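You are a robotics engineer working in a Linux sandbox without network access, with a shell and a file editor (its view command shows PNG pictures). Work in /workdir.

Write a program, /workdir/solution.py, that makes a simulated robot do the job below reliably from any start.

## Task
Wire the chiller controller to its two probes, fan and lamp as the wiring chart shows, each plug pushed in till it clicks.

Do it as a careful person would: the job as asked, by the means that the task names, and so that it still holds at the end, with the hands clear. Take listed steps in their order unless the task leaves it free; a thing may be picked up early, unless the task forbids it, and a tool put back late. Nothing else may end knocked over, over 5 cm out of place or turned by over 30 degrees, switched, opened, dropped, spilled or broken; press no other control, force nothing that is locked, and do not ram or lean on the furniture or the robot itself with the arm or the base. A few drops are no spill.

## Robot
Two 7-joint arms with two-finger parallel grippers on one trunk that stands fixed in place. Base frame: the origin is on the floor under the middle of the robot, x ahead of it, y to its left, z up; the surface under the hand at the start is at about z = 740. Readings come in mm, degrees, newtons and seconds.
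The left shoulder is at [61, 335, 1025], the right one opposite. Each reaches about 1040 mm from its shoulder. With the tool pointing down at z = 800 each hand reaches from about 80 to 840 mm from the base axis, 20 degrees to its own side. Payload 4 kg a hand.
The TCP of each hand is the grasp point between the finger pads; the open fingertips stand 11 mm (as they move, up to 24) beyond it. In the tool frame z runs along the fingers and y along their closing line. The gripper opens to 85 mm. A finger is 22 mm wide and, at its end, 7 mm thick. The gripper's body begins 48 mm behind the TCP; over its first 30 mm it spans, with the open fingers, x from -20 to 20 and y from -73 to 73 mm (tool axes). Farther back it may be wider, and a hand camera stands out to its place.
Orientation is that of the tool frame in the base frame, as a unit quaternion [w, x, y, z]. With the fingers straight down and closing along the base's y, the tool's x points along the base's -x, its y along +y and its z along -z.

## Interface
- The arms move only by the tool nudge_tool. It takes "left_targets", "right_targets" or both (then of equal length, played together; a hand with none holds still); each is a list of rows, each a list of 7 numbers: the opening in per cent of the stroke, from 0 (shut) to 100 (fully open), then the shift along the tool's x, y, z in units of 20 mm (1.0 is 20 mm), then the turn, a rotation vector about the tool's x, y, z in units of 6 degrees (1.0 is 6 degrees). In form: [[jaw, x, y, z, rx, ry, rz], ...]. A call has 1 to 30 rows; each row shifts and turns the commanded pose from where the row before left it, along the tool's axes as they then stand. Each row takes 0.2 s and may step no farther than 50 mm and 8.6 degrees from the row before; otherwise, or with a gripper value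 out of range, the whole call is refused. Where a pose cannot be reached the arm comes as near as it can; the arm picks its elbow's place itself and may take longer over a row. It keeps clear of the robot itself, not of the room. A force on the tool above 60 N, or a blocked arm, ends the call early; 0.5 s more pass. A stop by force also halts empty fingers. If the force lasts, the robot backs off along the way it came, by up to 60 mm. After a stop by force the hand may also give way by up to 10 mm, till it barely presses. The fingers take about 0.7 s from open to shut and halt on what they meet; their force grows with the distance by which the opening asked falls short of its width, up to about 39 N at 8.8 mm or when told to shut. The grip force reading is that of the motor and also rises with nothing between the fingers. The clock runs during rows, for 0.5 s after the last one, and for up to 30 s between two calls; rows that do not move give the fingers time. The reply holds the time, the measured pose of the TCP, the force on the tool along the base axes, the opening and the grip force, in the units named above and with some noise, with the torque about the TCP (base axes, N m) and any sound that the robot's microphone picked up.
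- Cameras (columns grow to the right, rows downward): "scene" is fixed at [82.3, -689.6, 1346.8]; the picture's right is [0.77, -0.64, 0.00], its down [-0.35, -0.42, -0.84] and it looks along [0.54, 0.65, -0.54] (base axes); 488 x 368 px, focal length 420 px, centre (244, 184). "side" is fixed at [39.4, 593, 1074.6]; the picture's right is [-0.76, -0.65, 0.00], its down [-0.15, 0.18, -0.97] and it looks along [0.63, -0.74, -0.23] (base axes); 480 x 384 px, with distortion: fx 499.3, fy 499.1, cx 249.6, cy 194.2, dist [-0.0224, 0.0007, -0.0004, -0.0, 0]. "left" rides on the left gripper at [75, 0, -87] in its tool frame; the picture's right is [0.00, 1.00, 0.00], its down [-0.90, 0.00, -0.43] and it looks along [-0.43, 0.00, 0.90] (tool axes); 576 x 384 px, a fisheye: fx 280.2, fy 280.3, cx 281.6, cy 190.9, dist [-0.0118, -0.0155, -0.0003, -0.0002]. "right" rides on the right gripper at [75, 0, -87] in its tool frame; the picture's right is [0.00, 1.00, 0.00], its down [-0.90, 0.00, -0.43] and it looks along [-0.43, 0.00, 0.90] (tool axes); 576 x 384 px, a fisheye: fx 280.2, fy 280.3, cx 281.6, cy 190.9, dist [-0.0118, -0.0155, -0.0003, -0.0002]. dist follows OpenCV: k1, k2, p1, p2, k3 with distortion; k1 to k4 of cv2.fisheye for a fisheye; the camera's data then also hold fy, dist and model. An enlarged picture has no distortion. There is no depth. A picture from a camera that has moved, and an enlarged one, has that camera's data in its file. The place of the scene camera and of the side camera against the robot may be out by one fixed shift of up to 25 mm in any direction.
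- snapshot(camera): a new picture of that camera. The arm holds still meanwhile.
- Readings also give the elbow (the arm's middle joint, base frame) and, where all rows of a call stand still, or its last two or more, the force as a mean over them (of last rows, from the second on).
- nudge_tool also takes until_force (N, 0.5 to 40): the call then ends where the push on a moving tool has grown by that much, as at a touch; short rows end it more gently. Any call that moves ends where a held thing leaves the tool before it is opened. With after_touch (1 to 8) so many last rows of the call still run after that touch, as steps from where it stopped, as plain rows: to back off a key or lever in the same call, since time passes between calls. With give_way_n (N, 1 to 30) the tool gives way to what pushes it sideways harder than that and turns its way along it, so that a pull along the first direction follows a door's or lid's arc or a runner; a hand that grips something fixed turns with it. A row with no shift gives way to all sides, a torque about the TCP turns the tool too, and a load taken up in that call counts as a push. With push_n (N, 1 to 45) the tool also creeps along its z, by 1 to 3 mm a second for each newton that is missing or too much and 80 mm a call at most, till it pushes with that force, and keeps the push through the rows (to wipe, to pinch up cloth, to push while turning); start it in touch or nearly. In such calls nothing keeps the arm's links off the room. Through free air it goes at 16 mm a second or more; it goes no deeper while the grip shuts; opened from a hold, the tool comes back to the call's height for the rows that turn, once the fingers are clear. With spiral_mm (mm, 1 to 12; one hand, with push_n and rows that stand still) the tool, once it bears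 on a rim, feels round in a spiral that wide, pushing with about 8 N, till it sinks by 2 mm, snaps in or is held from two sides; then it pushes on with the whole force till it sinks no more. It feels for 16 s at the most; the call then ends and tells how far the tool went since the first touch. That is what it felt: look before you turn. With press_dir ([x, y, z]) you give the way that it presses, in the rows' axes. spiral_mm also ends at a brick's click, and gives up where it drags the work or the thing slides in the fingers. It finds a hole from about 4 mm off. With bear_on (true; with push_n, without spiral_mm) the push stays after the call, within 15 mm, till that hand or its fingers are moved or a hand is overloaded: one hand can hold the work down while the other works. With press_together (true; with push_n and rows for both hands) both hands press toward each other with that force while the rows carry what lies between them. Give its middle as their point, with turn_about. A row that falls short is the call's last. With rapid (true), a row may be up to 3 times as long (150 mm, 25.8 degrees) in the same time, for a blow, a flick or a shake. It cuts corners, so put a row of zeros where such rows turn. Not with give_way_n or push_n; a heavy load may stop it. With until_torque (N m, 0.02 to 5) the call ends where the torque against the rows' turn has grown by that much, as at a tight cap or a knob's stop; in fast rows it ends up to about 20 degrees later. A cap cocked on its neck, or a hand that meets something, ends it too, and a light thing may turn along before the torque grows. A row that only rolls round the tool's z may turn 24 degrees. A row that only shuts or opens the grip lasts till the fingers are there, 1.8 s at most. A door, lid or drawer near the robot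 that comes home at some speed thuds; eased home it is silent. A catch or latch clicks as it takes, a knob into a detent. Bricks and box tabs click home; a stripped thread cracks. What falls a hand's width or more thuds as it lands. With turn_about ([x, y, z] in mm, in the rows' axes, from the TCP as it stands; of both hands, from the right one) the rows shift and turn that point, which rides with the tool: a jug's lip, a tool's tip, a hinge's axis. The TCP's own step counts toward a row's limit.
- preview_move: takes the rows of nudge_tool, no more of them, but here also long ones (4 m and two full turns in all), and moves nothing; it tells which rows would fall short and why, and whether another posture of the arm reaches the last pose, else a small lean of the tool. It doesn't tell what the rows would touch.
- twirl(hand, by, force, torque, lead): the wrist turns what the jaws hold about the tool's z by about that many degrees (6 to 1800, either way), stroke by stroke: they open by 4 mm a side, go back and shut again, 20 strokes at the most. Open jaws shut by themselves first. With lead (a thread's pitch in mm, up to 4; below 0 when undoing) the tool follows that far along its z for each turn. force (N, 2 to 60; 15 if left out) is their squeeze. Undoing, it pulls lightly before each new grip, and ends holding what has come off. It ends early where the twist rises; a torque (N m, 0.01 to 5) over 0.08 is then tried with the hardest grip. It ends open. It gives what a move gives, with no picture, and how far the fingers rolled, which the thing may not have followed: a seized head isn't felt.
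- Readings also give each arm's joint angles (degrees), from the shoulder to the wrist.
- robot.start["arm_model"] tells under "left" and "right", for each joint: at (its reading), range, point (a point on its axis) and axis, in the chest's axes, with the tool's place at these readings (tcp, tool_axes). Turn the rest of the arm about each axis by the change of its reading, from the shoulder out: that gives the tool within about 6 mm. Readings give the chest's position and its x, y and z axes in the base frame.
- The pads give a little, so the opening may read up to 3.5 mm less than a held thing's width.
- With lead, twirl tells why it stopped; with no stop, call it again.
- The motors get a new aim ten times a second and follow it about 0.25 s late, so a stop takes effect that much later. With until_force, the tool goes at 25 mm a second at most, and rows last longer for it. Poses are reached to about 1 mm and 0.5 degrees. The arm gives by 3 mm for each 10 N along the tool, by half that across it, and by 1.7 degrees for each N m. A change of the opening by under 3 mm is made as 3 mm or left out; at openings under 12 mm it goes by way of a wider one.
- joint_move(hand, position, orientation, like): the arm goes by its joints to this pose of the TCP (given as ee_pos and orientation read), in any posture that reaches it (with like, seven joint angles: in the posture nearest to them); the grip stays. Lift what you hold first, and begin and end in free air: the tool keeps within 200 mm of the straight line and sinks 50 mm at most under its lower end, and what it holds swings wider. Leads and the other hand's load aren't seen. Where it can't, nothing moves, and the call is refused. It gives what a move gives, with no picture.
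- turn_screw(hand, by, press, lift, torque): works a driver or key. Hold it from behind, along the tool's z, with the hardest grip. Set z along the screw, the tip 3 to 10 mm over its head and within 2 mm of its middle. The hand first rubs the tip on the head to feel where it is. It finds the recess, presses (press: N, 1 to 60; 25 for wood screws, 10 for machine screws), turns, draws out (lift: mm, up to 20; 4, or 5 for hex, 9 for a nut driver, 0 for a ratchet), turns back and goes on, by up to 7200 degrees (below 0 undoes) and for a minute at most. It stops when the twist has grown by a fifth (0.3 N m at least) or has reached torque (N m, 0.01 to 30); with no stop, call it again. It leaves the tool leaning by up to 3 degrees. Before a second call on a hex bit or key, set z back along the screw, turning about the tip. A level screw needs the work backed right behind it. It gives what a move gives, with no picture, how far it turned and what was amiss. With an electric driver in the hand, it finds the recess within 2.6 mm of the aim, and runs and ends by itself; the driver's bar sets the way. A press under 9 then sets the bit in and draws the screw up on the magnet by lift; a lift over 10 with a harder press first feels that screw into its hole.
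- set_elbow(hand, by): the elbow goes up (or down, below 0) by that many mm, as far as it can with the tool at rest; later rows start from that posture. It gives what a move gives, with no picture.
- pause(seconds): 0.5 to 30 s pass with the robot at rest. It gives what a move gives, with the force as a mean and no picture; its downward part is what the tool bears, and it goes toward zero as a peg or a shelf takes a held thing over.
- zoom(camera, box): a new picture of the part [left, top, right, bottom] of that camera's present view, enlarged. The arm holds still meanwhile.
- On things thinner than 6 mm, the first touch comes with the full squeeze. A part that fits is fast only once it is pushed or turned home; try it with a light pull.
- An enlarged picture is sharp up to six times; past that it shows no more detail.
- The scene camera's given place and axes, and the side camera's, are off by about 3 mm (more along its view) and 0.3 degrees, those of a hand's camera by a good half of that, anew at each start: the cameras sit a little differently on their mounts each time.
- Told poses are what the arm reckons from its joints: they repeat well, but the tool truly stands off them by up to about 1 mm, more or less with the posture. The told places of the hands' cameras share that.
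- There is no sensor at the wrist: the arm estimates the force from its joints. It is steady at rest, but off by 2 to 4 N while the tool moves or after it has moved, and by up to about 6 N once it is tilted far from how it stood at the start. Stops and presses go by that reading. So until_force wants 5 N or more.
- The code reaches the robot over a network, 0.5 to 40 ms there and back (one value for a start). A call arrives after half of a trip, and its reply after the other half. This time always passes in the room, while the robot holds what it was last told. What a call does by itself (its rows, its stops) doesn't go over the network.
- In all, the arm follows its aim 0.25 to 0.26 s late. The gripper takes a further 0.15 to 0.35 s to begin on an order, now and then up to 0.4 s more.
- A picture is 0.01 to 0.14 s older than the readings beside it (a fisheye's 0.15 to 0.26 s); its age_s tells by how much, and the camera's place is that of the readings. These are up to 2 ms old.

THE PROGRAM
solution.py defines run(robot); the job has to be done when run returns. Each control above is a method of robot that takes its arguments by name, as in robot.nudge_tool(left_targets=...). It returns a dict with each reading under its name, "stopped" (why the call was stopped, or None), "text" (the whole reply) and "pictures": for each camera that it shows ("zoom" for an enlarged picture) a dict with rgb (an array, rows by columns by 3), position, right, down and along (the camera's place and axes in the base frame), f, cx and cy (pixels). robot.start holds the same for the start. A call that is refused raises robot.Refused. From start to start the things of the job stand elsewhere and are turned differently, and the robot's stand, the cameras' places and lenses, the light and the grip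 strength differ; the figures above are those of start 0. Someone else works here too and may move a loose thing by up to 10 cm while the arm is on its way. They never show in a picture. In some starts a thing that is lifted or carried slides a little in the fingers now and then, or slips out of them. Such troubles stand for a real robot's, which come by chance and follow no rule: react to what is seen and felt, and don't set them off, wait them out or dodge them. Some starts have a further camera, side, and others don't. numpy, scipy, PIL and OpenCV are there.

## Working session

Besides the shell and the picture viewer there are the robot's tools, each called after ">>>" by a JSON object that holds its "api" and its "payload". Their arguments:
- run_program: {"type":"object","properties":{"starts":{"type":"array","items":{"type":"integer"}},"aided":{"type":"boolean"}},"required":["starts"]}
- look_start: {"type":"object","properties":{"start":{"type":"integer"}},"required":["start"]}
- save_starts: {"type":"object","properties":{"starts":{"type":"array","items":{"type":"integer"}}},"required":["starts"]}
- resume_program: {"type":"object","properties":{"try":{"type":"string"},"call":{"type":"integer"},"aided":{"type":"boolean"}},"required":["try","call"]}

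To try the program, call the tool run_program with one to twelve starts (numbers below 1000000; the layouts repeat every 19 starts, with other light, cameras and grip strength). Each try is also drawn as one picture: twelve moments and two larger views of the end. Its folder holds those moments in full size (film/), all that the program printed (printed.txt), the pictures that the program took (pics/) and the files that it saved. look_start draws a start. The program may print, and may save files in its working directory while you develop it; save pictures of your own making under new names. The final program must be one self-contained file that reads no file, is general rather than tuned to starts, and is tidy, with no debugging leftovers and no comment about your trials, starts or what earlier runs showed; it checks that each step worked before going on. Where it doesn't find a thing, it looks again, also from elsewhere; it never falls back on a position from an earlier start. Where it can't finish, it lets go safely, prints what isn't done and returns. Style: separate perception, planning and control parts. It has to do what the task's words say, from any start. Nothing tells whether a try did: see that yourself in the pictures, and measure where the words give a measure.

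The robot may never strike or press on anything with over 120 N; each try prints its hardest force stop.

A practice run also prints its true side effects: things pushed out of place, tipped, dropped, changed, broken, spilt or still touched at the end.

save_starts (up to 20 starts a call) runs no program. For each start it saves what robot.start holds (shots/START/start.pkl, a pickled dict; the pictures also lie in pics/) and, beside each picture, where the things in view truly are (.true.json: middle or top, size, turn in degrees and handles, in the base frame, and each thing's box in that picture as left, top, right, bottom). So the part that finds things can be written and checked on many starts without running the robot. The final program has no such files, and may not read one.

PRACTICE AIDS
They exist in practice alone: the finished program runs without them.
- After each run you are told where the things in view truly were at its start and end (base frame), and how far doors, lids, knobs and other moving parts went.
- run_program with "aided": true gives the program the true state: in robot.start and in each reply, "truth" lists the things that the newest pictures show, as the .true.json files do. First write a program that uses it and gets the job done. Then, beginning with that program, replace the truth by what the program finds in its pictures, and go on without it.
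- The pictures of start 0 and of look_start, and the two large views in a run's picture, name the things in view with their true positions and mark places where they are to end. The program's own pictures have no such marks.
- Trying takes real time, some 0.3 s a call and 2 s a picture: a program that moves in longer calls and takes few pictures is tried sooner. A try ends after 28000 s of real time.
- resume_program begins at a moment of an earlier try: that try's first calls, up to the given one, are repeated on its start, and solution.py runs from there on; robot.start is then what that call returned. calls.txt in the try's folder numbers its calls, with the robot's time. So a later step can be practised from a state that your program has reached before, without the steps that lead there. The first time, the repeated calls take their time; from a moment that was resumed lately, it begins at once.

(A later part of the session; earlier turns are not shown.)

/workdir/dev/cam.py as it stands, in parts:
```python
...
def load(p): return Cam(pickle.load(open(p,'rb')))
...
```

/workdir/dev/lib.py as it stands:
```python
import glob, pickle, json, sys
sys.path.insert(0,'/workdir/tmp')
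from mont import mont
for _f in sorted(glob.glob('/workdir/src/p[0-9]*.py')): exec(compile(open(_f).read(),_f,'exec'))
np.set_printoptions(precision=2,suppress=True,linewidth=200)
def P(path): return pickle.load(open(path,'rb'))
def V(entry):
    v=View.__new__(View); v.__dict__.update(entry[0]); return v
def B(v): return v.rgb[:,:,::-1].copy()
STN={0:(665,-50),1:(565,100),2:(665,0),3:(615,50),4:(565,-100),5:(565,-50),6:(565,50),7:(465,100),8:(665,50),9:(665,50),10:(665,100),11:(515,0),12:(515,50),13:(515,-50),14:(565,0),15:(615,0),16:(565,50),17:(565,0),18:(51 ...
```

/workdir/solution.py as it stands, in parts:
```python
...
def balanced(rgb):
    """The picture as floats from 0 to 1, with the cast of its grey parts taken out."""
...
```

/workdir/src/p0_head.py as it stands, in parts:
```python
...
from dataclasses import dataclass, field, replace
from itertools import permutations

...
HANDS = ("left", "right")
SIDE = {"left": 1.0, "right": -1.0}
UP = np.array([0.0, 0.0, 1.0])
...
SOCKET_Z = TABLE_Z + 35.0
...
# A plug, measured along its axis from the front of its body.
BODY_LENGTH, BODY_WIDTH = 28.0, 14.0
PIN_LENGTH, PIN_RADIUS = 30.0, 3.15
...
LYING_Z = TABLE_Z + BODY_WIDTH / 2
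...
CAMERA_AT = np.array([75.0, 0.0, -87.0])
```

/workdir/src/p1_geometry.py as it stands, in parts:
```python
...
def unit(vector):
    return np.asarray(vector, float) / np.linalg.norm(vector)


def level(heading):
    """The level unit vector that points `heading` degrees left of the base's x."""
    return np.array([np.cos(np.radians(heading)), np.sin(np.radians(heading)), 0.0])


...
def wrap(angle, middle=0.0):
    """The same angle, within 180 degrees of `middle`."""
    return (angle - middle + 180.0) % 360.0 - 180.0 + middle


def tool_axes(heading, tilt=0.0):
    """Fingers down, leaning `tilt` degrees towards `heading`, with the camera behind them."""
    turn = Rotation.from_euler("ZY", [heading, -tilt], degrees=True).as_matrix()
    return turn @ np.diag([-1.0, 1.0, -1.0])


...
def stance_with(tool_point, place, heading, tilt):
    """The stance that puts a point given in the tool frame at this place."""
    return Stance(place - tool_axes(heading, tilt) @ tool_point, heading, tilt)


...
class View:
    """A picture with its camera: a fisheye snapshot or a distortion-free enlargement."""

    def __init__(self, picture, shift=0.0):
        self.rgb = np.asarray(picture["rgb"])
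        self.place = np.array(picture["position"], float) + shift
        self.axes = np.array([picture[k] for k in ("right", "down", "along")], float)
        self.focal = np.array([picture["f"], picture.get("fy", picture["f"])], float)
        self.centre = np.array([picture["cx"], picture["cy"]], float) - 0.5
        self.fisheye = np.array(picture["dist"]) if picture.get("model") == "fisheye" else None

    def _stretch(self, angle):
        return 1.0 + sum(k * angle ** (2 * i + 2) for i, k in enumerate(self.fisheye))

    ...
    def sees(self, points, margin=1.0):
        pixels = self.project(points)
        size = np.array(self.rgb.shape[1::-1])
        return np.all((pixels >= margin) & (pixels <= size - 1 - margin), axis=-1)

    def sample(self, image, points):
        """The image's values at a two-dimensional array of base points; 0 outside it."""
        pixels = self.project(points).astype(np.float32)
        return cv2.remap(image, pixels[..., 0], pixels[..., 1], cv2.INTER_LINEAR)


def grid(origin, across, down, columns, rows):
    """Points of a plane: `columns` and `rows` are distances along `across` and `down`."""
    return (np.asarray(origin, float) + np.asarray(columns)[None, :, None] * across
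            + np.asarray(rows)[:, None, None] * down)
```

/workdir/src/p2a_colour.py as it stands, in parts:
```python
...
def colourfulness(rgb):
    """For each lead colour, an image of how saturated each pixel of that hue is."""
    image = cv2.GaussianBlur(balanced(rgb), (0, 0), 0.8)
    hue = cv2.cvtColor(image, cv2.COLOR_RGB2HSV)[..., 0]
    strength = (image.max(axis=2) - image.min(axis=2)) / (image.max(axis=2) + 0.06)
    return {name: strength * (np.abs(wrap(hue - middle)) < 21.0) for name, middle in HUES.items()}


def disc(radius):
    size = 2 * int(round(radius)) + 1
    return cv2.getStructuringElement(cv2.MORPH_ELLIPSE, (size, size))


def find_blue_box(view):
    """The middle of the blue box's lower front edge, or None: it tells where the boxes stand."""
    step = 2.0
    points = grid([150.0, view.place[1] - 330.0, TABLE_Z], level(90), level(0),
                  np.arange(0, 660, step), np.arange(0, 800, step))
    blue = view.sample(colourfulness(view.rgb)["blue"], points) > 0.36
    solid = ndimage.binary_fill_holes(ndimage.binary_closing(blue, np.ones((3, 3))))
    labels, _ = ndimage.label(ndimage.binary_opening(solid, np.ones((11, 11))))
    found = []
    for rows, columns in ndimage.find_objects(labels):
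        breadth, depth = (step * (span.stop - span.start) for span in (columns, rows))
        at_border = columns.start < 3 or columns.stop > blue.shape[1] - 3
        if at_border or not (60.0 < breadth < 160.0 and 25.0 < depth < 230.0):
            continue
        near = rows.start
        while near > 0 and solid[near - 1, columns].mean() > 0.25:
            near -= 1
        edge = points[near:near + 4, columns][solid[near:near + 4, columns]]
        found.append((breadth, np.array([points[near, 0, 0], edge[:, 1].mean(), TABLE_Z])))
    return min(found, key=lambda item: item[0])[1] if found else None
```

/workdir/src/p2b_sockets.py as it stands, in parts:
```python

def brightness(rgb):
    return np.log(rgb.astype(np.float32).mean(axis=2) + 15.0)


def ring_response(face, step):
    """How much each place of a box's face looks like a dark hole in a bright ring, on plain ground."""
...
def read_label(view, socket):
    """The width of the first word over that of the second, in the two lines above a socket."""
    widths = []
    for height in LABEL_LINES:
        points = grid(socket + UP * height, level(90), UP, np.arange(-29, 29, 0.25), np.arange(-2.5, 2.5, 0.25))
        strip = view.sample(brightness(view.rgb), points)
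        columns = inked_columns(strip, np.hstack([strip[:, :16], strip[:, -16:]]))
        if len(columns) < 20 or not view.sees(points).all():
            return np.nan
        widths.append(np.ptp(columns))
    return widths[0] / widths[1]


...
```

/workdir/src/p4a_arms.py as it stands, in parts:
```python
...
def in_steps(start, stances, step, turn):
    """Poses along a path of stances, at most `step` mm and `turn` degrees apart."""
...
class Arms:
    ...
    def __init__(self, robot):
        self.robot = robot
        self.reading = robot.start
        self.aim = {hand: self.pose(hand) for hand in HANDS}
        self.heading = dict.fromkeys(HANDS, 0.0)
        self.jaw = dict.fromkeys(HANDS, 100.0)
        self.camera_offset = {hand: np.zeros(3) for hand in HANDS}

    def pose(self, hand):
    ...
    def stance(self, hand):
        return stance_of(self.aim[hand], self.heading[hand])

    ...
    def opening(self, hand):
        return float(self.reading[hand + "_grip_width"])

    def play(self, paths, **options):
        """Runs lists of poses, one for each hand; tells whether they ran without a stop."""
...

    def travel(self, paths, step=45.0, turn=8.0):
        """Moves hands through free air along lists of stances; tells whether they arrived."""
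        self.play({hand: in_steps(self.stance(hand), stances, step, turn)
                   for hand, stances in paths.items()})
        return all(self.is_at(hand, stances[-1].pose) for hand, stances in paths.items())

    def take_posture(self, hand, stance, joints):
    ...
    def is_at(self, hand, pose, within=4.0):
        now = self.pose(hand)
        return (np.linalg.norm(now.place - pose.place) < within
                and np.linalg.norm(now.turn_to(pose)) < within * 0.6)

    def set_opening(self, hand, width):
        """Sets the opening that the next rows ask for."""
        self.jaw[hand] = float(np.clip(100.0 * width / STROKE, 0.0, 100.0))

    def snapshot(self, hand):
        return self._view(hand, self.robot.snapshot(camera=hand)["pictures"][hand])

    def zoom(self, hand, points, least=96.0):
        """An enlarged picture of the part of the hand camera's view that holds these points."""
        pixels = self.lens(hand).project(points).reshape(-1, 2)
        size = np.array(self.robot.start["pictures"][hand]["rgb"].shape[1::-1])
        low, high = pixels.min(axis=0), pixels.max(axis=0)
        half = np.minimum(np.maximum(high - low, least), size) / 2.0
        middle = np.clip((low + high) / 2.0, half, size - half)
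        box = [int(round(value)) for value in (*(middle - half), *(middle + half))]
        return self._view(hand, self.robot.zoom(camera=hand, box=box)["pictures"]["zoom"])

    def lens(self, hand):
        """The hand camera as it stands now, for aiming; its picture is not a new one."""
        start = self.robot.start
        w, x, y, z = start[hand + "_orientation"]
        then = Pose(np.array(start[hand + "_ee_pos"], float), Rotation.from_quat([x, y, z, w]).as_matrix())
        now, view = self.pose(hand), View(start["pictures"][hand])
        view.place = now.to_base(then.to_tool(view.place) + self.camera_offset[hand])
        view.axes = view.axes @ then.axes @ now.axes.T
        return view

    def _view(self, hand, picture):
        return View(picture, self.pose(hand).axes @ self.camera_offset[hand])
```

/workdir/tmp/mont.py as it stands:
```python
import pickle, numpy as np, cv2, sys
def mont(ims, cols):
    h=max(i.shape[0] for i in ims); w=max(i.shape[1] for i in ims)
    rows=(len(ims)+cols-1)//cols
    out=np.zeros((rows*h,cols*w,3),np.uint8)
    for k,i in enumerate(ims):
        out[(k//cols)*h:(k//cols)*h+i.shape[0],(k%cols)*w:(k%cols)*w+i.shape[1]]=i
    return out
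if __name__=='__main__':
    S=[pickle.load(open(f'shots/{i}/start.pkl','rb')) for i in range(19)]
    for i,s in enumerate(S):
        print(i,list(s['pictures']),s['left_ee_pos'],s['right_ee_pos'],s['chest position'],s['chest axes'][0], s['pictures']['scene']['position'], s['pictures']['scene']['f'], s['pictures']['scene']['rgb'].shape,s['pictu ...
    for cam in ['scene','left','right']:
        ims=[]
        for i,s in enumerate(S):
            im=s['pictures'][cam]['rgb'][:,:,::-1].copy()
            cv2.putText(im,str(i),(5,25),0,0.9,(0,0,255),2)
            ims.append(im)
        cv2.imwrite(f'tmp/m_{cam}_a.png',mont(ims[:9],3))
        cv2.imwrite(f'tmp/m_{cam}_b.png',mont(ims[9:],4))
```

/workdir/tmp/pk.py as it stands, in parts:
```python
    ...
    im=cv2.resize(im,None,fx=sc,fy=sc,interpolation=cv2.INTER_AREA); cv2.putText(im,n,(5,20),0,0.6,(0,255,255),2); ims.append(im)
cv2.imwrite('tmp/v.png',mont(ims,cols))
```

```bash
cd /workdir && sed -i 's/np.arange(-29, 29, 0.25), np.arange(-2.5, 2.5, 0.25)/np.arange(-29, 29, 0.25), np.arange(-5, 2.5, 0.25)/' src/p2b_sockets.py && python3 tmp/a.py | cut -c1-60
cat > src/p2c_plugs.py <<'E'


@dataclass(frozen=True)
class Plug:
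    """A plug on the bench: the middle of its body and the way that its pin points."""
    colour: str
    place: np.ndarray
    heading: float

    def along(self, distances):
        return self.place + np.multiply.outer(distances, level(self.heading))

    def around(self, along, across):
        return grid(self.place, level(self.heading), level(self.heading + 90.0), along, across)


def body_outline(eye):
    """Points on the outline of a plug's body seen from `eye`, with their outward ways and weights."""
    core = np.array([BODY_LENGTH, BODY_WIDTH, BODY_WIDTH]) / 2.0 - BODY_ROUNDING
    points, outward, weights = [], [], []
    for axis, half in zip(np.eye(3), core):
        across = np.cross(unit(eye), axis)
        shares = np.linspace(-1.0, 1.0, int(half))
        for way in (across, -across):
            way = way / (np.linalg.norm(way) + 1e-9)
            points += [np.sign(way) * core + BODY_ROUNDING * way + share * half * axis for share in shares]
            outward += [way] * len(shares)
            weights += [np.linalg.norm(across)] * len(shares)
    return np.array(points), np.array(outward), np.array(weights) / np.sum(weights)


def fit_body(view, strength, plug, shift, turn, edge):
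    """The pose within `shift` mm and `turn` degrees whose outline best follows the colour's edge."""
    eye = Rotation.from_euler("Z", -plug.heading, degrees=True).apply(view.place - plug.place)
    points, outward, weights = body_outline(eye)
    shares = np.linspace(-1.0, 1.0, 7)
    trials = np.stack(np.meshgrid(shares * shift, shares * shift, shares * turn), axis=-1).reshape(-1, 3)
    turns = Rotation.from_euler("Z", plug.heading + trials[:, 2:], degrees=True).as_matrix()
    places = plug.place + trials * [1.0, 1.0, 0.0]
    inner, outer = (view.sample(strength, places[:, None] + (points + side * edge * outward) @ turns.swapaxes(1, 2))
                    for side in (-1.0, 1.0))
    scores = (inner - outer) @ weights
    best = int(np.argmax(scores))
    return Plug(plug.colour, places[best], plug.heading + trials[best, 2]), scores[best]


def facing_right_way(view, strength, plug):
    """The plug, turned round if need be: its black sleeve and its lead are at the back."""
    light = brightness(view.rgb)

    def backness(side):
        sleeve = plug.around(side * (BODY_LENGTH / 2 + np.linspace(4.0, 8.0, 5)), [-2.0, 0.0, 2.0]) + UP * 3.0
        lead = plug.around(side * (BODY_LENGTH / 2 + np.linspace(13.0, 24.0, 8)), np.linspace(-6.0, 6.0, 13))
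        return view.sample(strength, lead).max(axis=0).mean() - view.sample(light, sleeve).mean()

    return replace(plug, heading=wrap(plug.heading + (180.0 if backness(1.0) > backness(-1.0) else 0.0)))


def fit_plug(view, strength, colour, place):
    """The plug whose body lies about this place, and how well its outline fits (0 to 1)."""
    rough = [fit_body(view, strength, Plug(colour, place, heading), 4.0, 15.0, 2.5) for heading in range(0, 180, 30)]
    plug = max(rough, key=lambda fit: fit[1])[0]
    plug, _ = fit_body(view, strength, plug, 2.0, 7.0, 1.5)
    plug, _ = fit_body(view, strength, plug, 0.6, 2.4, 1.0)
    _, contrast = fit_body(view, strength, plug, 0.0, 0.0, 2.0)
    fullness = view.sample(strength, plug.around(np.linspace(-10.0, 10.0, 9), [-3.0, 0.0, 3.0]) + UP * 5.0).mean()
    return facing_right_way(view, strength, plug), contrast / (fullness + 1e-6)


def find_plugs(view, points):
    """The plugs that lie on a part of the bench (a grid of 1 mm), each with its fit."""
    found = []
    for colour, strength in colourfulness(view.rgb).items():
        laid_flat = view.sample(strength, points)
        solid = cv2.morphologyEx(laid_flat, cv2.MORPH_OPEN, disc(4), borderValue=0.0)
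        labels, count = ndimage.label(solid > np.maximum(0.16, 0.6 * ndimage.maximum_filter(solid, 15)))
        for index in range(1, count + 1):
            blob = points[labels == index]
            if 150 < len(blob) < 1500:
                plug, fit = fit_plug(view, strength, colour, blob.mean(axis=0))
                whole = view.sees(plug.around([-24.0, 24.0], [-8.0, 8.0])).all()
                if whole and fit > 0.4:
                    found.append((plug, fit))
    return found
E
sed -i 's/^BODY_LENGTH, BODY_WIDTH = 28.0, 14.0/BODY_LENGTH, BODY_WIDTH, BODY_ROUNDING = 28.0, 14.0, 2.0/' src/p0_head.py
cat > tmp/a.py <<'E'
exec(open('dev/lib.py').read())
import time
def truth(k):
    T={}
    for f in glob.glob(f'shots/{k}/pics/*.true.json'):
        for t in json.load(open(f))['things']:
            if t['name'].endswith(' plug'): T[tuple(t['centre'])]=t
    return list(T.values())
for k in range(10):
    D=P(f'runs/008_start{k}/D.pkl'); fx,cy=STN[k]; T=truth(k); t0=time.time()
    for h in HANDS:
        view=V(D['top_'+h])
        pts=grid([fx,view.place[1],LYING_Z],level(90),-level(0),np.arange(-300,230,1.)*SIDE[h],np.arange(2,275,1.))
        out=[]
        for p,fit in find_plugs(view,pts):
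            c=p.along(10.); t=min([t for t in T if t['name'].startswith(p.colour)],key=lambda t:np.linalg.norm(c-t['centre']))
            e=c-t['centre']
            out.append('%s(%.0f,%.0f) h%.0f f%.2f e%.1f,%.1f'%(p.colour[0],fx-p.place[0],p.place[1]-cy,p.heading,fit,e[0],e[1]))
        print(k,h[0],' | '.join(out))
print(time.time()-t0)
E
python3 tmp/a.py
```

```text
0 286(0.47) 176(0.67) -291(1.16) -181(1.43) [1.41 0.46 1.11 
1 289(0.47) 179(0.67) -290(1.17) -179(1.44) [1.4  0.47 1.11 
2 288(0.47) 178(0.67) -287(1.17) -178(1.40) [1.44 0.47 1.13 
3 289(0.46) 179(0.67) -290(1.16) -181(1.44) [1.4  0.47 1.1  
4 291(0.46) 181(0.67) -181(1.45) -292(1.17) [1.38 0.48 1.1  
5 288(0.47) 179(0.67) -287(1.17) -178(1.42) [1.4  0.47 1.11 
6 288(0.46) 177(0.67) -292(1.16) -181(1.43) [1.4  0.47 1.09 
7 289(0.46) 179(0.66) -287(1.17) -178(nan) [1.41 0.47 1.13 0
8 288(0.46) 178(0.67) -292(1.17) -182(1.44) [1.4  0.47 1.13 
9 291(0.46) 179(0.67) -290(1.18) -181(1.44) [1.36 0.49 1.11 
0 l r(124,130) h89 f0.67 e0.8,-3.3 | y(55,7) h-94 f0.48 e-1.7,-227.9 | y(54,211) h89 f0.64 e0.3,-3.8 | y(61,94) h98 f0.63 e-8.2,-121.1 | y(62,177) h-97 f0.63 e-9.7,-57.9 | g(232,103) h97 f0.73 e1.0,-2.7 | b(136,300) h87 f0.68 e1.6,-2.9
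0 r r(41,-355) h-80 f0.58 e-0.3,-3.7 | y(75,-204) h85 f0.49 e10.9,91.8 | y(82,-279) h-103 f0.56 e0.2,-2.4 | g(152,-386) h-80 f0.63 e0.4,-4.5 | b(154,-193) h-92 f0.63 e0.7,-2.1
1 l r(153,162) h95 f0.64 e1.7,-1.2 | y(80,-77) h110 f0.49 e-27.5,192.3 | y(80,-42) h96 f1.07 e-25.1,227.6 | y(105,236) h83 f0.60 e1.0,-1.2 | g(42,87) h68 f0.58 e1.6,-2.2 | b(217,252) h93 f0.66 e1.2,-1.3
1 r r(110,-328) h-82 f0.67 e3.9,-0.2 | y(51,-250) h-93 f0.62 e4.4,-0.0 | y(54,-125) h-73 f5.61 e5.2,125.1 | y(65,-92) h-65 f6.47 e-4.8,158.5 | y(94,24) h105 f2.10 e8.7,-213.7 | g(162,-386) h-100 f0.69 e3.7,-0.9 | b(194,-241) h-90 f0.72 e3.7,-0.2
2 l r(133,163) h93 f0.70 e0.1,-2.3 | y(40,107) h80 f5.49 e14.1,-202.4 | y(50,-2) h83 f2.89 e-5.5,203.2 | y(52,307) h91 f0.63 e0.3,-2.1 | y(46,272) h-90 f3.34 e5.9,-57.1 | g(232,131) h94 f0.74 e1.0,-3.2 | b(185,236) h90 f0.68 e-0.2,-2.4
2 r r(127,-328) h-89 f0.70 e0.6,1.5 | y(43,-183) h-90 f0.62 e-0.3,1.7 | y(52,-126) h97 f0.49 e-10.0,79.0 | y(51,32) h63 f0.42 e-3.4,235.7 | y(48,-35) h-81 f4.36 e-3.2,150.6 | g(190,-357) h-83 f0.73 e1.4,1.7 | b(187,-255) h-90 f0.78 e1.1,1.4
3 l r(51,132) h86 f0.57 e-1.3,-2.1 | r(61,96) h-102 f0.49 e-14.2,-57.6 | y(83,271) h89 f0.58 e-1.7,-1.8 | y(87,96) h-101 f0.51 e-8.4,-196.9 | y(82,211) h-95 f2.19 e-1.4,-82.4 | y(99,13) h-104 f0.42 e-2.9,233.2 | g(241,182) h92 f0.63 e-2.0,-2.0 | b(199,303) h94 f0.63 e-1.7,-1.9
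3 r r(93,-359) h-93 f0.63 e-3.5,-1.0 | y(101,-221) h-92 f0.62 e-2.9,-0.9 | y(107,-182) h91 f0.60 e-8.3,57.7 | g(221,-309) h-90 f0.69 e-3.1,-0.4 | b(163,-188) h-86 f0.68 e-2.8,-0.0
4 l r(145,54) h66 f0.62 e1.2,0.5 | y(35,299) h82 f0.57 e1.3,0.8 | y(48,260) h-100 f0.47 e-14.6,-58.0 | g(205,241) h88 f0.71 e0.9,0.8 | b(172,283) h90 f0.62 e1.5,0.6
4 r r(29,-377) h-93 f0.65 e1.5,-2.7 | r(147,54) h65 f0.59 e-0.5,0.5 | y(61,58) h-103 f0.89 e67.8,241.4 | y(115,-89) h-123 f0.51 e11.0,95.3 | y(124,-114) h-100 f0.76 e4.8,69.1 | y(129,-185) h-98 f0.67 e0.5,-1.5 | g(223,-255) h-92 f0.76 e0.2,-2.3 | b(173,-213) h-90 f0.73 e-0.2,-1.4
5 l r(152,117) h102 f0.72 e0.0,-0.9 | y(92,245) h92 f0.67 e-0.5,-1.7 | y(87,-54) h79 f2.18 e8.4,212.9 | g(225,189) h93 f0.75 e1.0,-0.6 | b(200,286) h94 f0.74 e1.3,-0.6
5 r r(47,-364) h-78 f0.61 e1.1,-0.2 | y(91,-247) h-95 f0.66 e2.3,-0.0 | g(199,-303) h-90 f0.79 e1.6,0.2 | b(175,-207) h-88 f0.76 e1.1,0.1
6 l r(47,239) h88 f0.60 e-2.0,-2.3 | y(80,272) h87 f0.59 e-2.4,-2.5 | y(89,234) h-96 f0.53 e-13.1,-60.6 | y(93,90) h-110 f0.57 e-19.0,-204.0 | y(109,-1) h-105 f0.48 e3.4,217.4 | g(213,226) h87 f0.73 e-1.9,-2.5 | b(179,174) h89 f0.62 e-1.8,-2.1
6 r r(55,-256) h-92 f0.62 e1.1,-2.9 | y(113,-221) h-94 f0.62 e1.0,-2.7 | g(239,-268) h-93 f0.69 e-0.3,-2.0 | b(179,-321) h-91 f0.68 e-0.2,-2.6
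7 l r(122,190) h93 f0.67 e4.0,-1.8 | y(60,86) h101 f0.60 e20.4,-54.7 | y(73,139) h113 f0.63 e4.5,-2.4 | g(226,246) h93 f0.72 e3.7,-2.0 | b(152,294) h90 f0.68 e4.1,-1.3
7 r r(94,-299) h-87 f0.65 e-0.2,2.3 | y(149,-317) h-92 f0.67 e0.4,2.0 | g(208,-244) h-87 f0.71 e0.2,2.2 | b(154,-197) h-90 f0.75 e-0.8,2.3
8 l r(150,290) h93 f0.68 e1.6,-1.2 | y(91,-10) h-102 f2.75 e1.0,-225.0 | y(94,193) h90 f0.63 e0.2,-2.4 | y(96,-62) h75 f2.30 e10.5,256.5 | g(243,151) h88 f0.70 e1.1,-1.4 | b(28,179) h87 f0.57 e0.8,-2.3
8 r r(126,-204) h-88 f0.66 e2.4,-2.2 | y(102,-301) h-92 f0.66 e1.5,-1.6 | y(107,-265) h92 f0.67 e-3.4,54.2 | g(234,-343) h-91 f0.71 e2.6,-1.3 | b(50,-314) h-93 f0.61 e1.2,-1.0
9 l r(119,84) h98 f0.57 e0.3,-3.5 | y(82,129) h114 f0.56 e1.0,-3.4 | g(230,170) h96 f0.63 e-0.6,-2.6 | b(198,279) h91 f0.62 e-1.0,-0.8
9 r r(61,-398) h-83 f0.61 e-0.9,0.5 | y(49,38) h-75 f5.24 e40.5,-114.0 | y(47,-30) h-96 f1.46 e39.1,-181.8 | y(147,-332) h-94 f0.67 e0.4,-0.2 | g(222,-321) h-93 f0.71 e1.2,0.3 | b(194,-215) h-90 f0.71 e1.0,-0.6
0.6481101512908936
```

```bash
cd /workdir && cat > tmp/b.py <<'E'
exec(open('dev/lib.py').read())
ims=[]
for k,h in ((0,'left'),(3,'left')):
    D=P(f'runs/008_start{k}/D.pkl'); fx,cy=STN[k]
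    view=V(D['top_'+h])
    pts=grid([fx,view.place[1],LYING_Z],-level(90),-level(0),np.arange(-150,300,.6),np.arange(-20,275,.6))
    ims.append(view.sample(B(view),pts))
    S=colourfulness(view.rgb); s=sum(S.values())
    ims.append(np.repeat((view.sample(s.astype(np.float32),pts)*300).clip(0,255).astype(np.uint8)[...,None],3,2))
cv2.imwrite('tmp/v.png',mont(ims,2))
E
python3 tmp/b.py
```

```text
(no output)
```

View /workdir/tmp/v.png

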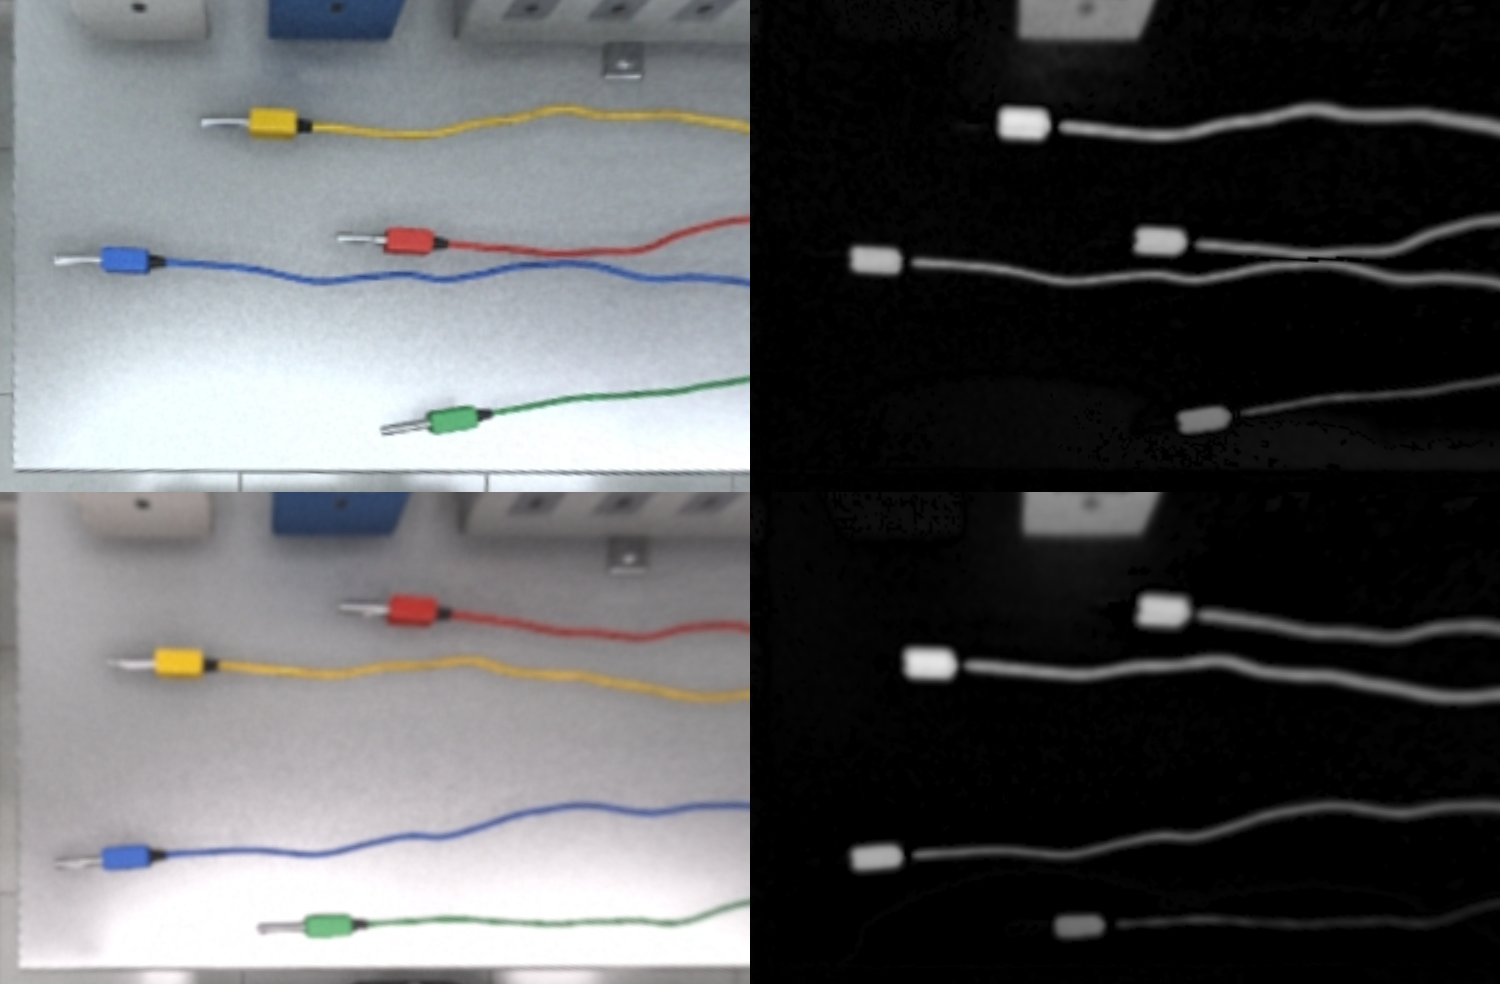

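```bash
cd /workdir && python3 - <<'E'
s=open('/workdir/src/p2c_plugs.py').read()
a=s.index('def facing_right_way')
s=s[:a]+'''def backness(view, strength, plug):
    """How much the plug's back shows a black sleeve and a lead of its colour."""
    rear = -BODY_LENGTH / 2
    sleeve = view.sample(view.light, plug.around(rear - np.linspace(4.0, 7.5, 5), [-1.5, 0.0, 1.5]) + UP * 1.5)
    bench = view.sample(view.light, plug.around(rear - np.linspace(4.0, 20.0, 5), [-16.0, -11.0, 11.0, 16.0]))
    lead = view.sample(strength, plug.around(rear - np.linspace(13.0, 24.0, 8), np.linspace(-6.0, 6.0, 13)))
    return np.median(bench) - np.median(sleeve) + lead.max(axis=0).mean()


def fit_plug(view, strength, colour, place):
    """The plug whose body lies about this place, with how well its outline fits; None if it is no plug."""
    rough = [fit_body(view, strength, Plug(colour, place, heading), 7.0, 15.0, 2.5) for heading in range(0, 180, 30)]
    plug = max(rough, key=lambda fit: fit[1])[0]
    for shift, turn, edge in ((2.4, 7.5, 1.5), (0.6, 2.4, 1.0)):
        plug, _ = fit_body(view, strength, plug, shift, turn, edge)
    _, contrast = fit_body(view, strength, plug, 0.0, 0.0, 2.0)
    plug = max((replace(plug, heading=wrap(plug.heading + turn)) for turn in (0.0, 180.0)),
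               key=lambda turned: backness(view, strength, turned))
    lines = np.median(view.sample(strength, plug.around(np.linspace(-11.0, 11.0, 12), [-4.5, 0.0, 4.5])), axis=1)
    solid = lines.min() > max(0.65 * lines.max(), 0.12)
    whole = view.sees(plug.around([-24.0, 24.0], [-8.0, 8.0])).all()
    DBG.append((lines.min()/lines.max(), backness(view, strength, plug), backness(view, strength, replace(plug,heading=plug.heading+180))))
    if solid and whole and contrast > 0.35 * lines.max() and backness(view, strength, plug) > 0.55:
        return plug, contrast / lines.max()
    return None


def find_plugs(view, points):
    """The plugs that lie on a part of the bench (a grid of 1 mm), the best fitting first."""
    fits = []
    for colour, strength in view.colours.items():
        laid_flat = view.sample(strength, points)
        solid = cv2.morphologyEx(laid_flat, cv2.MORPH_OPEN, disc(4), borderValue=0.0)
        labels, count = ndimage.label(solid > np.maximum(0.14, 0.6 * ndimage.maximum_filter(laid_flat, 13)))
        blobs = (points[labels == index] for index in range(1, count + 1))
        fits += [fit_plug(view, strength, colour, blob.mean(axis=0)) for blob in blobs if 45 < len(blob) < 1500]
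    return distinct([plug for plug, _ in sorted(filter(None, fits), key=lambda fit: -fit[1])])


def distinct(plugs):
    """These plugs without the later sightings of one that is listed already."""
    kept = []
    for plug in plugs:
        if not any(plug.colour == other.colour and np.linalg.norm(plug.place - other.place) < 13.0 for other in kept):
            kept.append(plug)
    return kept
DBG=[]
'''
open('/workdir/src/p2c_plugs.py','w').write(s)
s=open('/workdir/src/p1_geometry.py').read()
s=s.replace('''    def _stretch(self, angle):''','''    @cached_property
    def light(self):
        return np.log(self.rgb.astype(np.float32).mean(axis=2) + 15.0)

    @cached_property
    def colours(self):
        return colourfulness(self.rgb)

    def _stretch(self, angle):''')
open('/workdir/src/p1_geometry.py','w').write(s)
s=open('/workdir/src/p0_head.py').read()
s=s.replace('from itertools','from functools import cached_property\nfrom itertools')
open('/workdir/src/p0_head.py','w').write(s)
s=open('/workdir/src/p2b_sockets.py').read()
s=s.replace('''def brightness(rgb):
    return np.log(rgb.astype(np.float32).mean(axis=2) + 15.0)


''','').replace('brightness(view.rgb)','view.light').replace('colourfulness(view.rgb)','view.colours')
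open('/workdir/src/p2b_sockets.py','w').write(s)
s=open('/workdir/src/p2a_colour.py').read()
s=s.replace('colourfulness(view.rgb)["blue"]','view.colours["blue"]')
open('/workdir/src/p2a_colour.py','w').write(s)
E
cat >> dev/lib.py <<'E'
def truth(k):
    T={}
    for f in glob.glob(f'/workdir/shots/{k}/pics/*.true.json'):
        for t in json.load(open(f))['things']:
            if t['name'].endswith(' plug'): T[tuple(t['centre'])]=t
    return list(T.values())
E
cat > tmp/a.py <<'E'
exec(open('dev/lib.py').read())
import time
for k in range(10):
    D=P(f'runs/008_start{k}/D.pkl'); fx,cy=STN[k]; T=truth(k); t0=time.time()
    for h in HANDS:
        view=V(D['top_'+h]); DBG.clear()
        pts=grid([fx,view.place[1],LYING_Z],level(90),-level(0),np.arange(-300,230,1.)*SIDE[h],np.arange(2,275,1.))
        out=[]
        for p in find_plugs(view,pts):
            c=p.along(10.); t=min([t for t in T if t['name'].startswith(p.colour)],key=lambda t:np.linalg.norm(c-t['centre']))
            e=c-t['centre']
            out.append('%s h%.0f e%.0f'%(p.colour[0],p.heading,np.hypot(e[0],e[1])))
        print(k,h[0],' '.join(out), ' '.join('(%.2f %.1f %.1f)'%d for d in DBG))
print(time.time()-t0)
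E
python3 tmp/a.py
```

```text
0 l g h98 e3 b h86 e3 r h89 e3 y h88 e4 (0.93 1.3 -0.0) (0.94 1.4 -0.1) (0.89 1.5 0.3) (0.90 1.5 -0.0)
0 r b h-92 e2 g h-81 e5 r h-78 e4 y h-102 e3 (0.93 1.3 0.0) (0.93 1.3 -0.1) (0.87 1.3 0.1) (0.92 1.3 0.1)
1 l b h94 e2 r h96 e2 y h83 e2 g h70 e3 (0.87 1.2 0.3) (0.91 1.3 -0.1) (0.92 0.9 -0.2) (0.84 1.1 0.4)
1 r b h-87 e4 g h-100 e4 r h-82 e4 y h-93 e4 (0.92 1.4 0.1) (0.93 1.5 0.1) (0.91 1.3 0.1) (0.92 1.5 0.4)
2 l g h95 e3 r h92 e2 b h90 e2 y h90 e2 (0.94 1.4 0.1) (0.95 1.5 -0.0) (0.86 1.4 0.4) (0.92 1.6 0.2)
2 r b h-90 e2 g h-83 e2 r h-89 e2 y h-91 e2 (0.95 1.5 0.1) (0.94 1.4 -0.1) (0.92 1.7 0.4) (0.95 1.7 0.3)
3 l b h93 e2 g h92 e3 y h89 e2 r h88 e3 (0.96 1.0 -0.3) (0.92 1.3 -0.2) (0.72 1.1 0.3) (0.89 1.4 0.1)
3 r g h-90 e3 b h-86 e3 r h-93 e4 y h-92 e3 (0.92 1.4 -0.1) (0.89 1.4 0.2) (0.84 1.5 0.5) (0.93 1.5 0.3)
4 l g h88 e1 b h90 e2 r h64 e1 y h82 e2 (0.95 1.0 -0.0) (0.92 1.3 -0.1) (0.74 1.3 0.4) (0.88 1.4 0.1)
4 r g h-92 e2 b h-89 e1 y h-98 e2 r h-91 e3 r h64 e1 (0.97 1.6 0.0) (0.92 1.4 -0.0) (0.91 1.6 -0.1) (0.93 1.5 0.5) (0.95 1.6 0.2)
5 l b h95 e1 g h93 e1 r h102 e1 y h90 e2 (0.94 1.7 0.3) (0.91 1.6 -0.0) (0.84 1.3 0.5) (0.93 1.5 0.4)
5 r g h-90 e2 b h-89 e1 y h-95 e2 r h-76 e1 (0.91 1.5 0.0) (0.93 1.6 0.0) (0.94 1.4 0.3) (0.95 1.6 0.3)
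6 l g h87 e3 b h89 e3 r h88 e3 y h88 e4 (0.97 1.3 -0.3) (0.92 1.3 -0.1) (0.84 1.1 0.3) (0.90 1.4 0.2)
6 r b h-91 e3 g h-93 e2 r h-92 e3 y h-94 e3 (0.95 1.4 -0.1) (0.91 1.5 -0.1) (0.87 1.3 0.4) (0.92 1.5 0.3)
7 l g h93 e4 r h93 e4 b h90 e4 y h113 e5 (0.92 1.5 -0.1) (0.90 1.4 -0.0) (0.92 1.5 0.3) (0.91 1.5 -0.0)
7 r b h-88 e3 g h-87 e2 y h-92 e2 r h-87 e2 (0.92 1.4 -0.1) (0.92 1.5 0.2) (0.84 1.5 0.4) (0.92 1.5 0.4)
8 l g h88 e2 r h92 e2 y h89 e3 b h88 e2 (0.92 1.5 -0.1) (0.93 1.5 -0.3) (0.88 1.3 0.5) (0.96 1.3 -0.1)
8 r g h-90 e3 r h-89 e3 y h-91 e2 b h-93 e2 (0.94 1.3 0.1) (0.92 1.5 0.0) (0.89 1.6 0.4) (0.93 1.3 -0.2)
9 l b h89 e1 g h96 e3 r h98 e4 y h115 e4 (0.91 1.1 -0.0) (0.00 0.5 0.3) (0.61 0.3 -0.0) (0.90 1.2 0.0) (0.80 1.2 0.4) (0.86 1.4 0.1)
9 r b h-89 e1 g h-92 e1 y h-94 e1 r h-83 e1 (0.92 1.5 0.1) (0.92 1.5 -0.0) (0.90 1.5 0.4) (0.91 1.6 0.3)
0.5514352321624756
```

```bash
cd /workdir && wc -l src/*
python3 - <<'E'
import pickle,glob
for n in ('d1','e0','e1','f0','f1'):
    d=pickle.load(open(f'/workdir/runs/003_start0/{n}.pkl','rb'))
    print(n,type(d),list(d)[:30] if isinstance(d,dict) else len(d))
E
grep -v '^ ' runs/005_start0/printed.txt | cut -c1-200 | head -30; grep -n -i "spiral\|snap" runs/005_start0/printed.txt | cut -c1-700 | head
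```

```text
   40 src/p0_head.py
  143 src/p1_geometry.py
   29 src/p1b_kin.py
   50 src/p2a_colour.py
  115 src/p2b_sockets.py
   93 src/p2c_plugs.py
  124 src/p4a_arms.py
  594 total
d1 <class 'dict'> ['position', 'right', 'down', 'along', 'f', 'cx', 'cy', 'age_s', 'rgb']
e0 <class 'dict'> ['position', 'right', 'down', 'along', 'f', 'cx', 'cy', 'fy', 'dist', 'model', 'age_s', 'rgb']
e1 <class 'dict'> ['position', 'right', 'down', 'along', 'f', 'cx', 'cy', 'age_s', 'rgb']
f0 <class 'dict'> ['position', 'right', 'down', 'along', 'f', 'cx', 'cy', 'fy', 'dist', 'model', 'age_s', 'rgb']
f1 <class 'dict'> ['position', 'right', 'down', 'along', 'f', 'cx', 'cy', 'age_s', 'rgb']
offset 1 0
(0, 1, 0) {}   t 17.9 [606.7, 23.3, 796.3] [0.122, 0.0, 0.993, 0.003] F [-1.8, -0.3, -1.6] T [0.13, -0.43, 0.0] w 13.9 38.8 None []
(14, 0, 0) {}   t 19.8 [620.9, 21.8, 797.6] [0.124, 0.001, 0.992, 0.002] F [-3.1, -0.8, -0.3] T [-0.11, -0.39, -0.18] w 13.9 38.9 None []
(-14, 0, 0) {}   t 20.9 [606.8, 22.7, 796.7] [0.122, 0.0, 0.993, 0.004] F [-0.3, 1.7, -1.9] T [-0.08, 0.17, -0.06] w 13.9 38.7 None []
(0, -1, 0) {}   t 21.7 [606.0, 21.5, 796.3] [0.122, 0.001, 0.993, 0.003] F [-0.1, 1.5, -2.0] T [0.03, 0.19, -0.02] w 13.9 39.0 None []
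offset 2 0
(0, 2, 0) {}   t 22.4 [606.6, 24.0, 796.2] [0.122, 0.001, 0.993, 0.003] F [-0.4, 0.3, -2.4] T [0.09, -0.06, -0.04] w 13.9 38.7 None []
(14, 0, 0) {}   t 24.3 [620.5, 22.1, 797.5] [0.123, 0.002, 0.992, 0.002] F [-2.0, -2.3, -0.4] T [-0.07, -0.18, -0.11] w 13.9 39.3 None []
(-14, 0, 0) {}   t 25.5 [607.1, 23.8, 796.1] [0.122, 0.0, 0.993, 0.003] F [0.8, 1.9, 0.0] T [-0.03, 0.22, -0.04] w 13.9 38.7 None []
(0, -2, 0) {}   t 26.2 [606.5, 21.5, 795.8] [0.122, 0.0, 0.993, 0.003] F [0.0, 2.0, 0.1] T [-0.09, 0.12, -0.12] w 13.9 38.5 None []
offset -1.5 0
(0, -1.5, 0) {}   t 26.9 [606.8, 19.9, 796.9] [0.122, 0.0, 0.993, 0.003] F [-0.2, 1.9, -0.3] T [-0.13, -0.07, -0.13] w 13.9 38.6 None []
(14, 0, 0) {}   t 28.9 [620.6, 21.1, 797.0] [0.124, -0.002, 0.992, 0.004] F [-3.0, 3.0, 2.0] T [0.02, -0.26, 0.12] w 13.9 39.0 None []
(-14, 0, 0) {}   t 30.0 [606.1, 20.0, 795.4] [0.122, 0.001, 0.993, 0.003] F [0.3, -0.4, -1.6] T [0.21, 0.07, 0.17] w 13.9 38.5 None []
(0, 1.5, 0) {}   t 30.7 [606.3, 21.8, 795.8] [0.122, 0.0, 0.993, 0.003] F [0.0, -0.7, -1.3] T [0.27, -0.12, 0.15] w 13.9 38.6 None []
offset 0 1.5
(0, 0, 1.5) {}   t 31.4 [606.4, 21.5, 798.1] [0.122, 0.0, 0.993, 0.003] F [-0.6, -0.6, -1.6] T [0.25, -0.14, 0.1] w 13.9 38.7 None []
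(14, 0, 0) {}   t 33.4 [620.7, 21.3, 797.1] [0.121, 0.001, 0.993, 0.003] F [-2.8, -2.1, -0.2] T [0.25, -0.22, -0.09] w 13.9 38.7 None []
(-14, 0, 0) {}   t 34.5 [606.1, 21.7, 797.6] [0.122, 0.001, 0.993, 0.003] F [-0.9, 0.4, -0.1] T [0.02, 0.05, 0.02] w 13.9 38.7 None []
(0, 0, -1.5) {}   t 35.2 [606.3, 21.7, 796.0] [0.122, 0.001, 0.993, 0.003] F [-1.3, 0.4, 0.0] T [0.09, 0.02, 0.03] w 13.9 38.9 None []
offset 0 -1.5
(0, 0, -1.5) {}   t 36.0 [606.1, 21.8, 794.7] [0.122, 0.001, 0.993, 0.003] F [-1.7, 0.6, 1.1] T [-0.02, -0.07, 0.05] w 13.9 39.0 None []
(14, 0, 0) {}   t 37.9 [611.8, 21.5, 794.9] [0.117, -0.001, 0.993, 0.006] F [-17.9, 2.6, 6.3] T [0.19, -0.32, 0.0] w 13.9 39.1 None []
(-14, 0, 0) {}   t 39.0 [606.4, 22.3, 794.4] [0.12, 0.0, 0.993, 0.003] F [-1.0, 0.1, 0.0] T [0.13, -0.15, 0.04] w 13.9 39.0 None []
(0, 0, 1.5) {}   t 39.8 [606.3, 22.2, 795.0] [0.12, -0.001, 0.993, 0.003] F [-1.1, 0.4, 0.2] T [0.07, -0.1, 0.05] w 13.9 38.3 None []
offset 0 2.5
(0, 0, 2.5) {}   t 40.5 [606.3, 22.2, 797.6] [0.12, -0.001, 0.993, 0.003] F [-2.0, 0.3, -0.5] T [0.05, -0.21, -0.06] w 13.9 38.5 None []
(14, 0, 0) {}   t 42.4 [620.3, 21.4, 797.3] [0.119, 0.0, 0.993, 0.003] F [-3.6, -0.5, -0.8] T [0.04, -0.45, 0.02] w 13.9 39.0 None []
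(-14, 0, 0) {}   t 43.6 [605.9, 22.0, 797.8] [0.12, 0.0, 0.993, 0.003] F [-2.7, 0.5, -0.8] T [0.17, -0.53, 0.03] w 13.9 38.1 None []
(0, 0, -2.5) {}   t 44.3 [606.0, 21.7, 794.5] [0.12, -0.001, 0.993, 0.004] F [-2.6, 1.2, 0.2] T [-0.1, -0.34, 0.2] w 13.9 38.9 None []
36:spiral
38:(0, 0, 0) {'push_n': 15, 'spiral_mm': 5, 'press_dir': [-0.9702957262759965, 0.0, 0.2419218955996677]}   t 55.3 [640.7, 21.7, 798.6] [0.102, 0.0, 0.995, -0.005] F [-2.2, -0.1, -0.1] T [-0.21, -0.16, -0.09] w 13.9 38.5 stopped in row 2 (left hand): it sank and bears again, or is held from two sides; the commanded pose is now the measured one ['the left tool went since the first touch: [11.6, 0.0, 1.1]', 'heard: snap', 'stopped in row 2 (left hand): it sank and bears again, or is held from two sides; the commanded pose is now the measured one']
62:heard: snap
```

```bash
cd /workdir && python3 - <<'E'
s=open('src/p2c_plugs.py').read()
s=s.replace("DBG=[]\n","")
s='\n'.join(l for l in s.split('\n') if 'DBG' not in l)
open('src/p2c_plugs.py','w').write(s)

s=open('src/p4a_arms.py').read()
s=s.replace("        self.camera_offset = {hand: np.zeros(3) for hand in HANDS}\n","")
s=s.replace(" + self.camera_offset[hand])",")")
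s=s[:s.index("\n    def _view")]
s=s.replace('self._view(hand, self.robot.snapshot(camera=hand)["pictures"][hand])','View(self.robot.snapshot(camera=hand)["pictures"][hand])')
s=s.replace('self._view(hand, self.robot.zoom(camera=hand, box=box)["pictures"]["zoom"])','View(self.robot.zoom(camera=hand, box=box)["pictures"]["zoom"])')
s=s.replace('''    def travel(self, paths, step=45.0, turn=8.0):
        """Moves hands through free air along lists of stances; tells whether they arrived."""
        self.play({hand: in_steps(self.stance(hand), stances, step, turn)
                   for hand, stances in paths.items()})
        return all(self.is_at(hand, stances[-1].pose) for hand, stances in paths.items())
''','''    def travel(self, paths, step=45.0, turn=8.0, **options):
        """Moves hands along lists of stances and lets them settle; tells whether they arrived."""
        self.play({hand: in_steps(self.stance(hand), stances + stances[-1:], step, turn)
                   for hand, stances in paths.items()}, **options)
        return all(self.is_at(hand, stances[-1].pose) for hand, stances in paths.items())

    def hold(self, hand, rows=2, **options):
        """Runs rows that stand still."""
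        return self.play({hand: [self.aim[hand]] * rows}, **options)

    def grip(self, hand, width):
        """Opens or shuts the fingers where the hand stands; returns the opening reached."""
        self.set_opening(hand, width)
        self.hold(hand, rows=4)
        return self.opening(hand)
''')
open('src/p4a_arms.py','w').write(s)
s=open('src/p1_geometry.py').read()
s=s.replace("def __init__(self, picture, shift=0.0):","def __init__(self, picture):").replace('float) + shift\n','float)\n')
open('src/p1_geometry.py','w').write(s)
E
mv src/p1b_kin.py dev/kin.py
cat > src/p2d_held.py <<'E'


def crossing(distances, profile, index, level_):
    """The distance between two samples at which a profile passes a level."""
    share = (level_ - profile[index]) / (profile[index + 1] - profile[index])
    return distances[index] + share * (distances[index + 1] - distances[index])


def body_marks(view, colour, front, heading):
    """Marks of a plug seen from behind, on the level of its top face, measured from `front`.

    They are: the body's front edge, the sleeve's two ends and the body's offset to the left.
    """
    along, across = np.arange(-62.0, 22.0, 0.2), np.arange(-12.0, 12.01, 0.2)
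    points = grid(front + UP * BODY_WIDTH / 2, level(heading), level(heading + 90.0), along, across)
    image = balanced(view.rgb)
    chroma = view.sample(np.ptp(image, axis=2) * (view.colours[colour] > 0.2), points)
    profile = ndimage.uniform_filter1d(chroma[np.abs(across) < 3.0].mean(axis=0), 3)
    runs, count = ndimage.label(profile > max(0.3 * np.percentile(profile, 85), 0.03))
    spans = [span for span, in ndimage.find_objects(runs) if 15.0 < np.ptp(along[span]) < 45.0]
    if not spans:
        return None
    body = min(spans, key=lambda span: abs(along[span.stop - 1]))
    if body.start == 0 or body.stop == len(along):
        return None
    nose = slice(body.stop - 25, body.stop - 10)
    half = 0.5 * np.median(profile[nose])
    edge = crossing(along, profile, min(np.flatnonzero(profile[:body.stop + 5] > half)[-1], len(along) - 2), half)
    breadth = chroma[:, nose].mean(axis=1)
    inside = np.flatnonzero(breadth > 0.5 * np.percentile(breadth, 80))
    lead = np.flatnonzero(runs[:body.start])
    return np.array([edge, along[body.start], along[lead[-1]] if len(lead) else np.nan,
                     (across[inside[0]] + across[inside[-1]]) / 2, across[inside[-1]] - across[inside[0]]])
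E
cat > src/p3_plan.py <<'E'


# =============================================================================
# Planning
# =============================================================================

@dataclass
class Socket:
    name: str
    place: np.ndarray
    colour: str = ""
    filled: bool = False


@dataclass
class Bench:
    """The row of boxes: the x of their faces, the y of the controller's middle, their sockets."""
    face: float
    middle: float
    sockets: list = field(default_factory=list)

    def at(self, before, aside, height):
        """The place `before` the faces and `aside` to the left of the controller's middle."""
        return np.array([self.face - before, self.middle + aside, height])

    def camera_stance(self, before, aside, height, tilt):
        return stance_with(CAMERA_AT, self.at(before, aside, height), 0.0, tilt)

    def lookout(self, hand, aside=230.0):
        return self.camera_stance(205.0, aside * SIDE[hand], 1110.0, 0.0)

    def top(self, hand):
        """The part of the bench that a hand's camera surveys from its lookout."""
        return grid(self.at(0.0, 0.0, LYING_Z), level(90) * SIDE[hand], -level(0),
                    np.arange(-70.0, 470.0), np.arange(2.0, 290.0))


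def grasp_stance(plug):
    return stance_with(BODY_IN_HAND, plug.place, plug.heading, GRIP_TILT)
E
cat >> src/p0_head.py <<'E'
POSTURE = (-45.0, 30.0, -85.0, 90.0, 30.0, 88.0, 135.0)   # leaves either wrist free to turn both ways

# How a plug is held: the fingers lean away from its pin, so that the hand clears the boxes.
GRIP_TILT = 14.0
GRIP_OPENING = 25.0
BODY_IN_HAND = np.array([2.3, 0.0, 22.8])
CARRY_Z = SOCKET_Z + 30.0
E
python3 - <<'E'
exec(open('/workdir/dev/lib.py').read())
# where the body centre lay in the grasp that worked: pad centre 17 behind front, TCP z 768.8
R=tool_axes(0,14); tcp=np.array([0,0,768.8]); tip=tcp+R@[0,0,24.5]; print(tip, tcp+R@[11,0,24.5])
pin=np.array([-46.2,0,33.6]); print(tcp+R@pin, R.T@(R@pin-[44,0,0]))
E
sed -n 1,80p runs/003_start0/solution.py | grep -n -i "tip\|grasp\|pad" 
```

```text
[  5.93   0.   745.03] [ -4.75   0.   742.37]
[ 52.96   0.   747.37] [-3.51  0.   22.96]
57:    tip = c + d * (4 - 17); tip[2] = 740 + 2 + 11 * np.sin(np.radians(tilt))
58:    p = tip - R[:, 2] * 24.5
```

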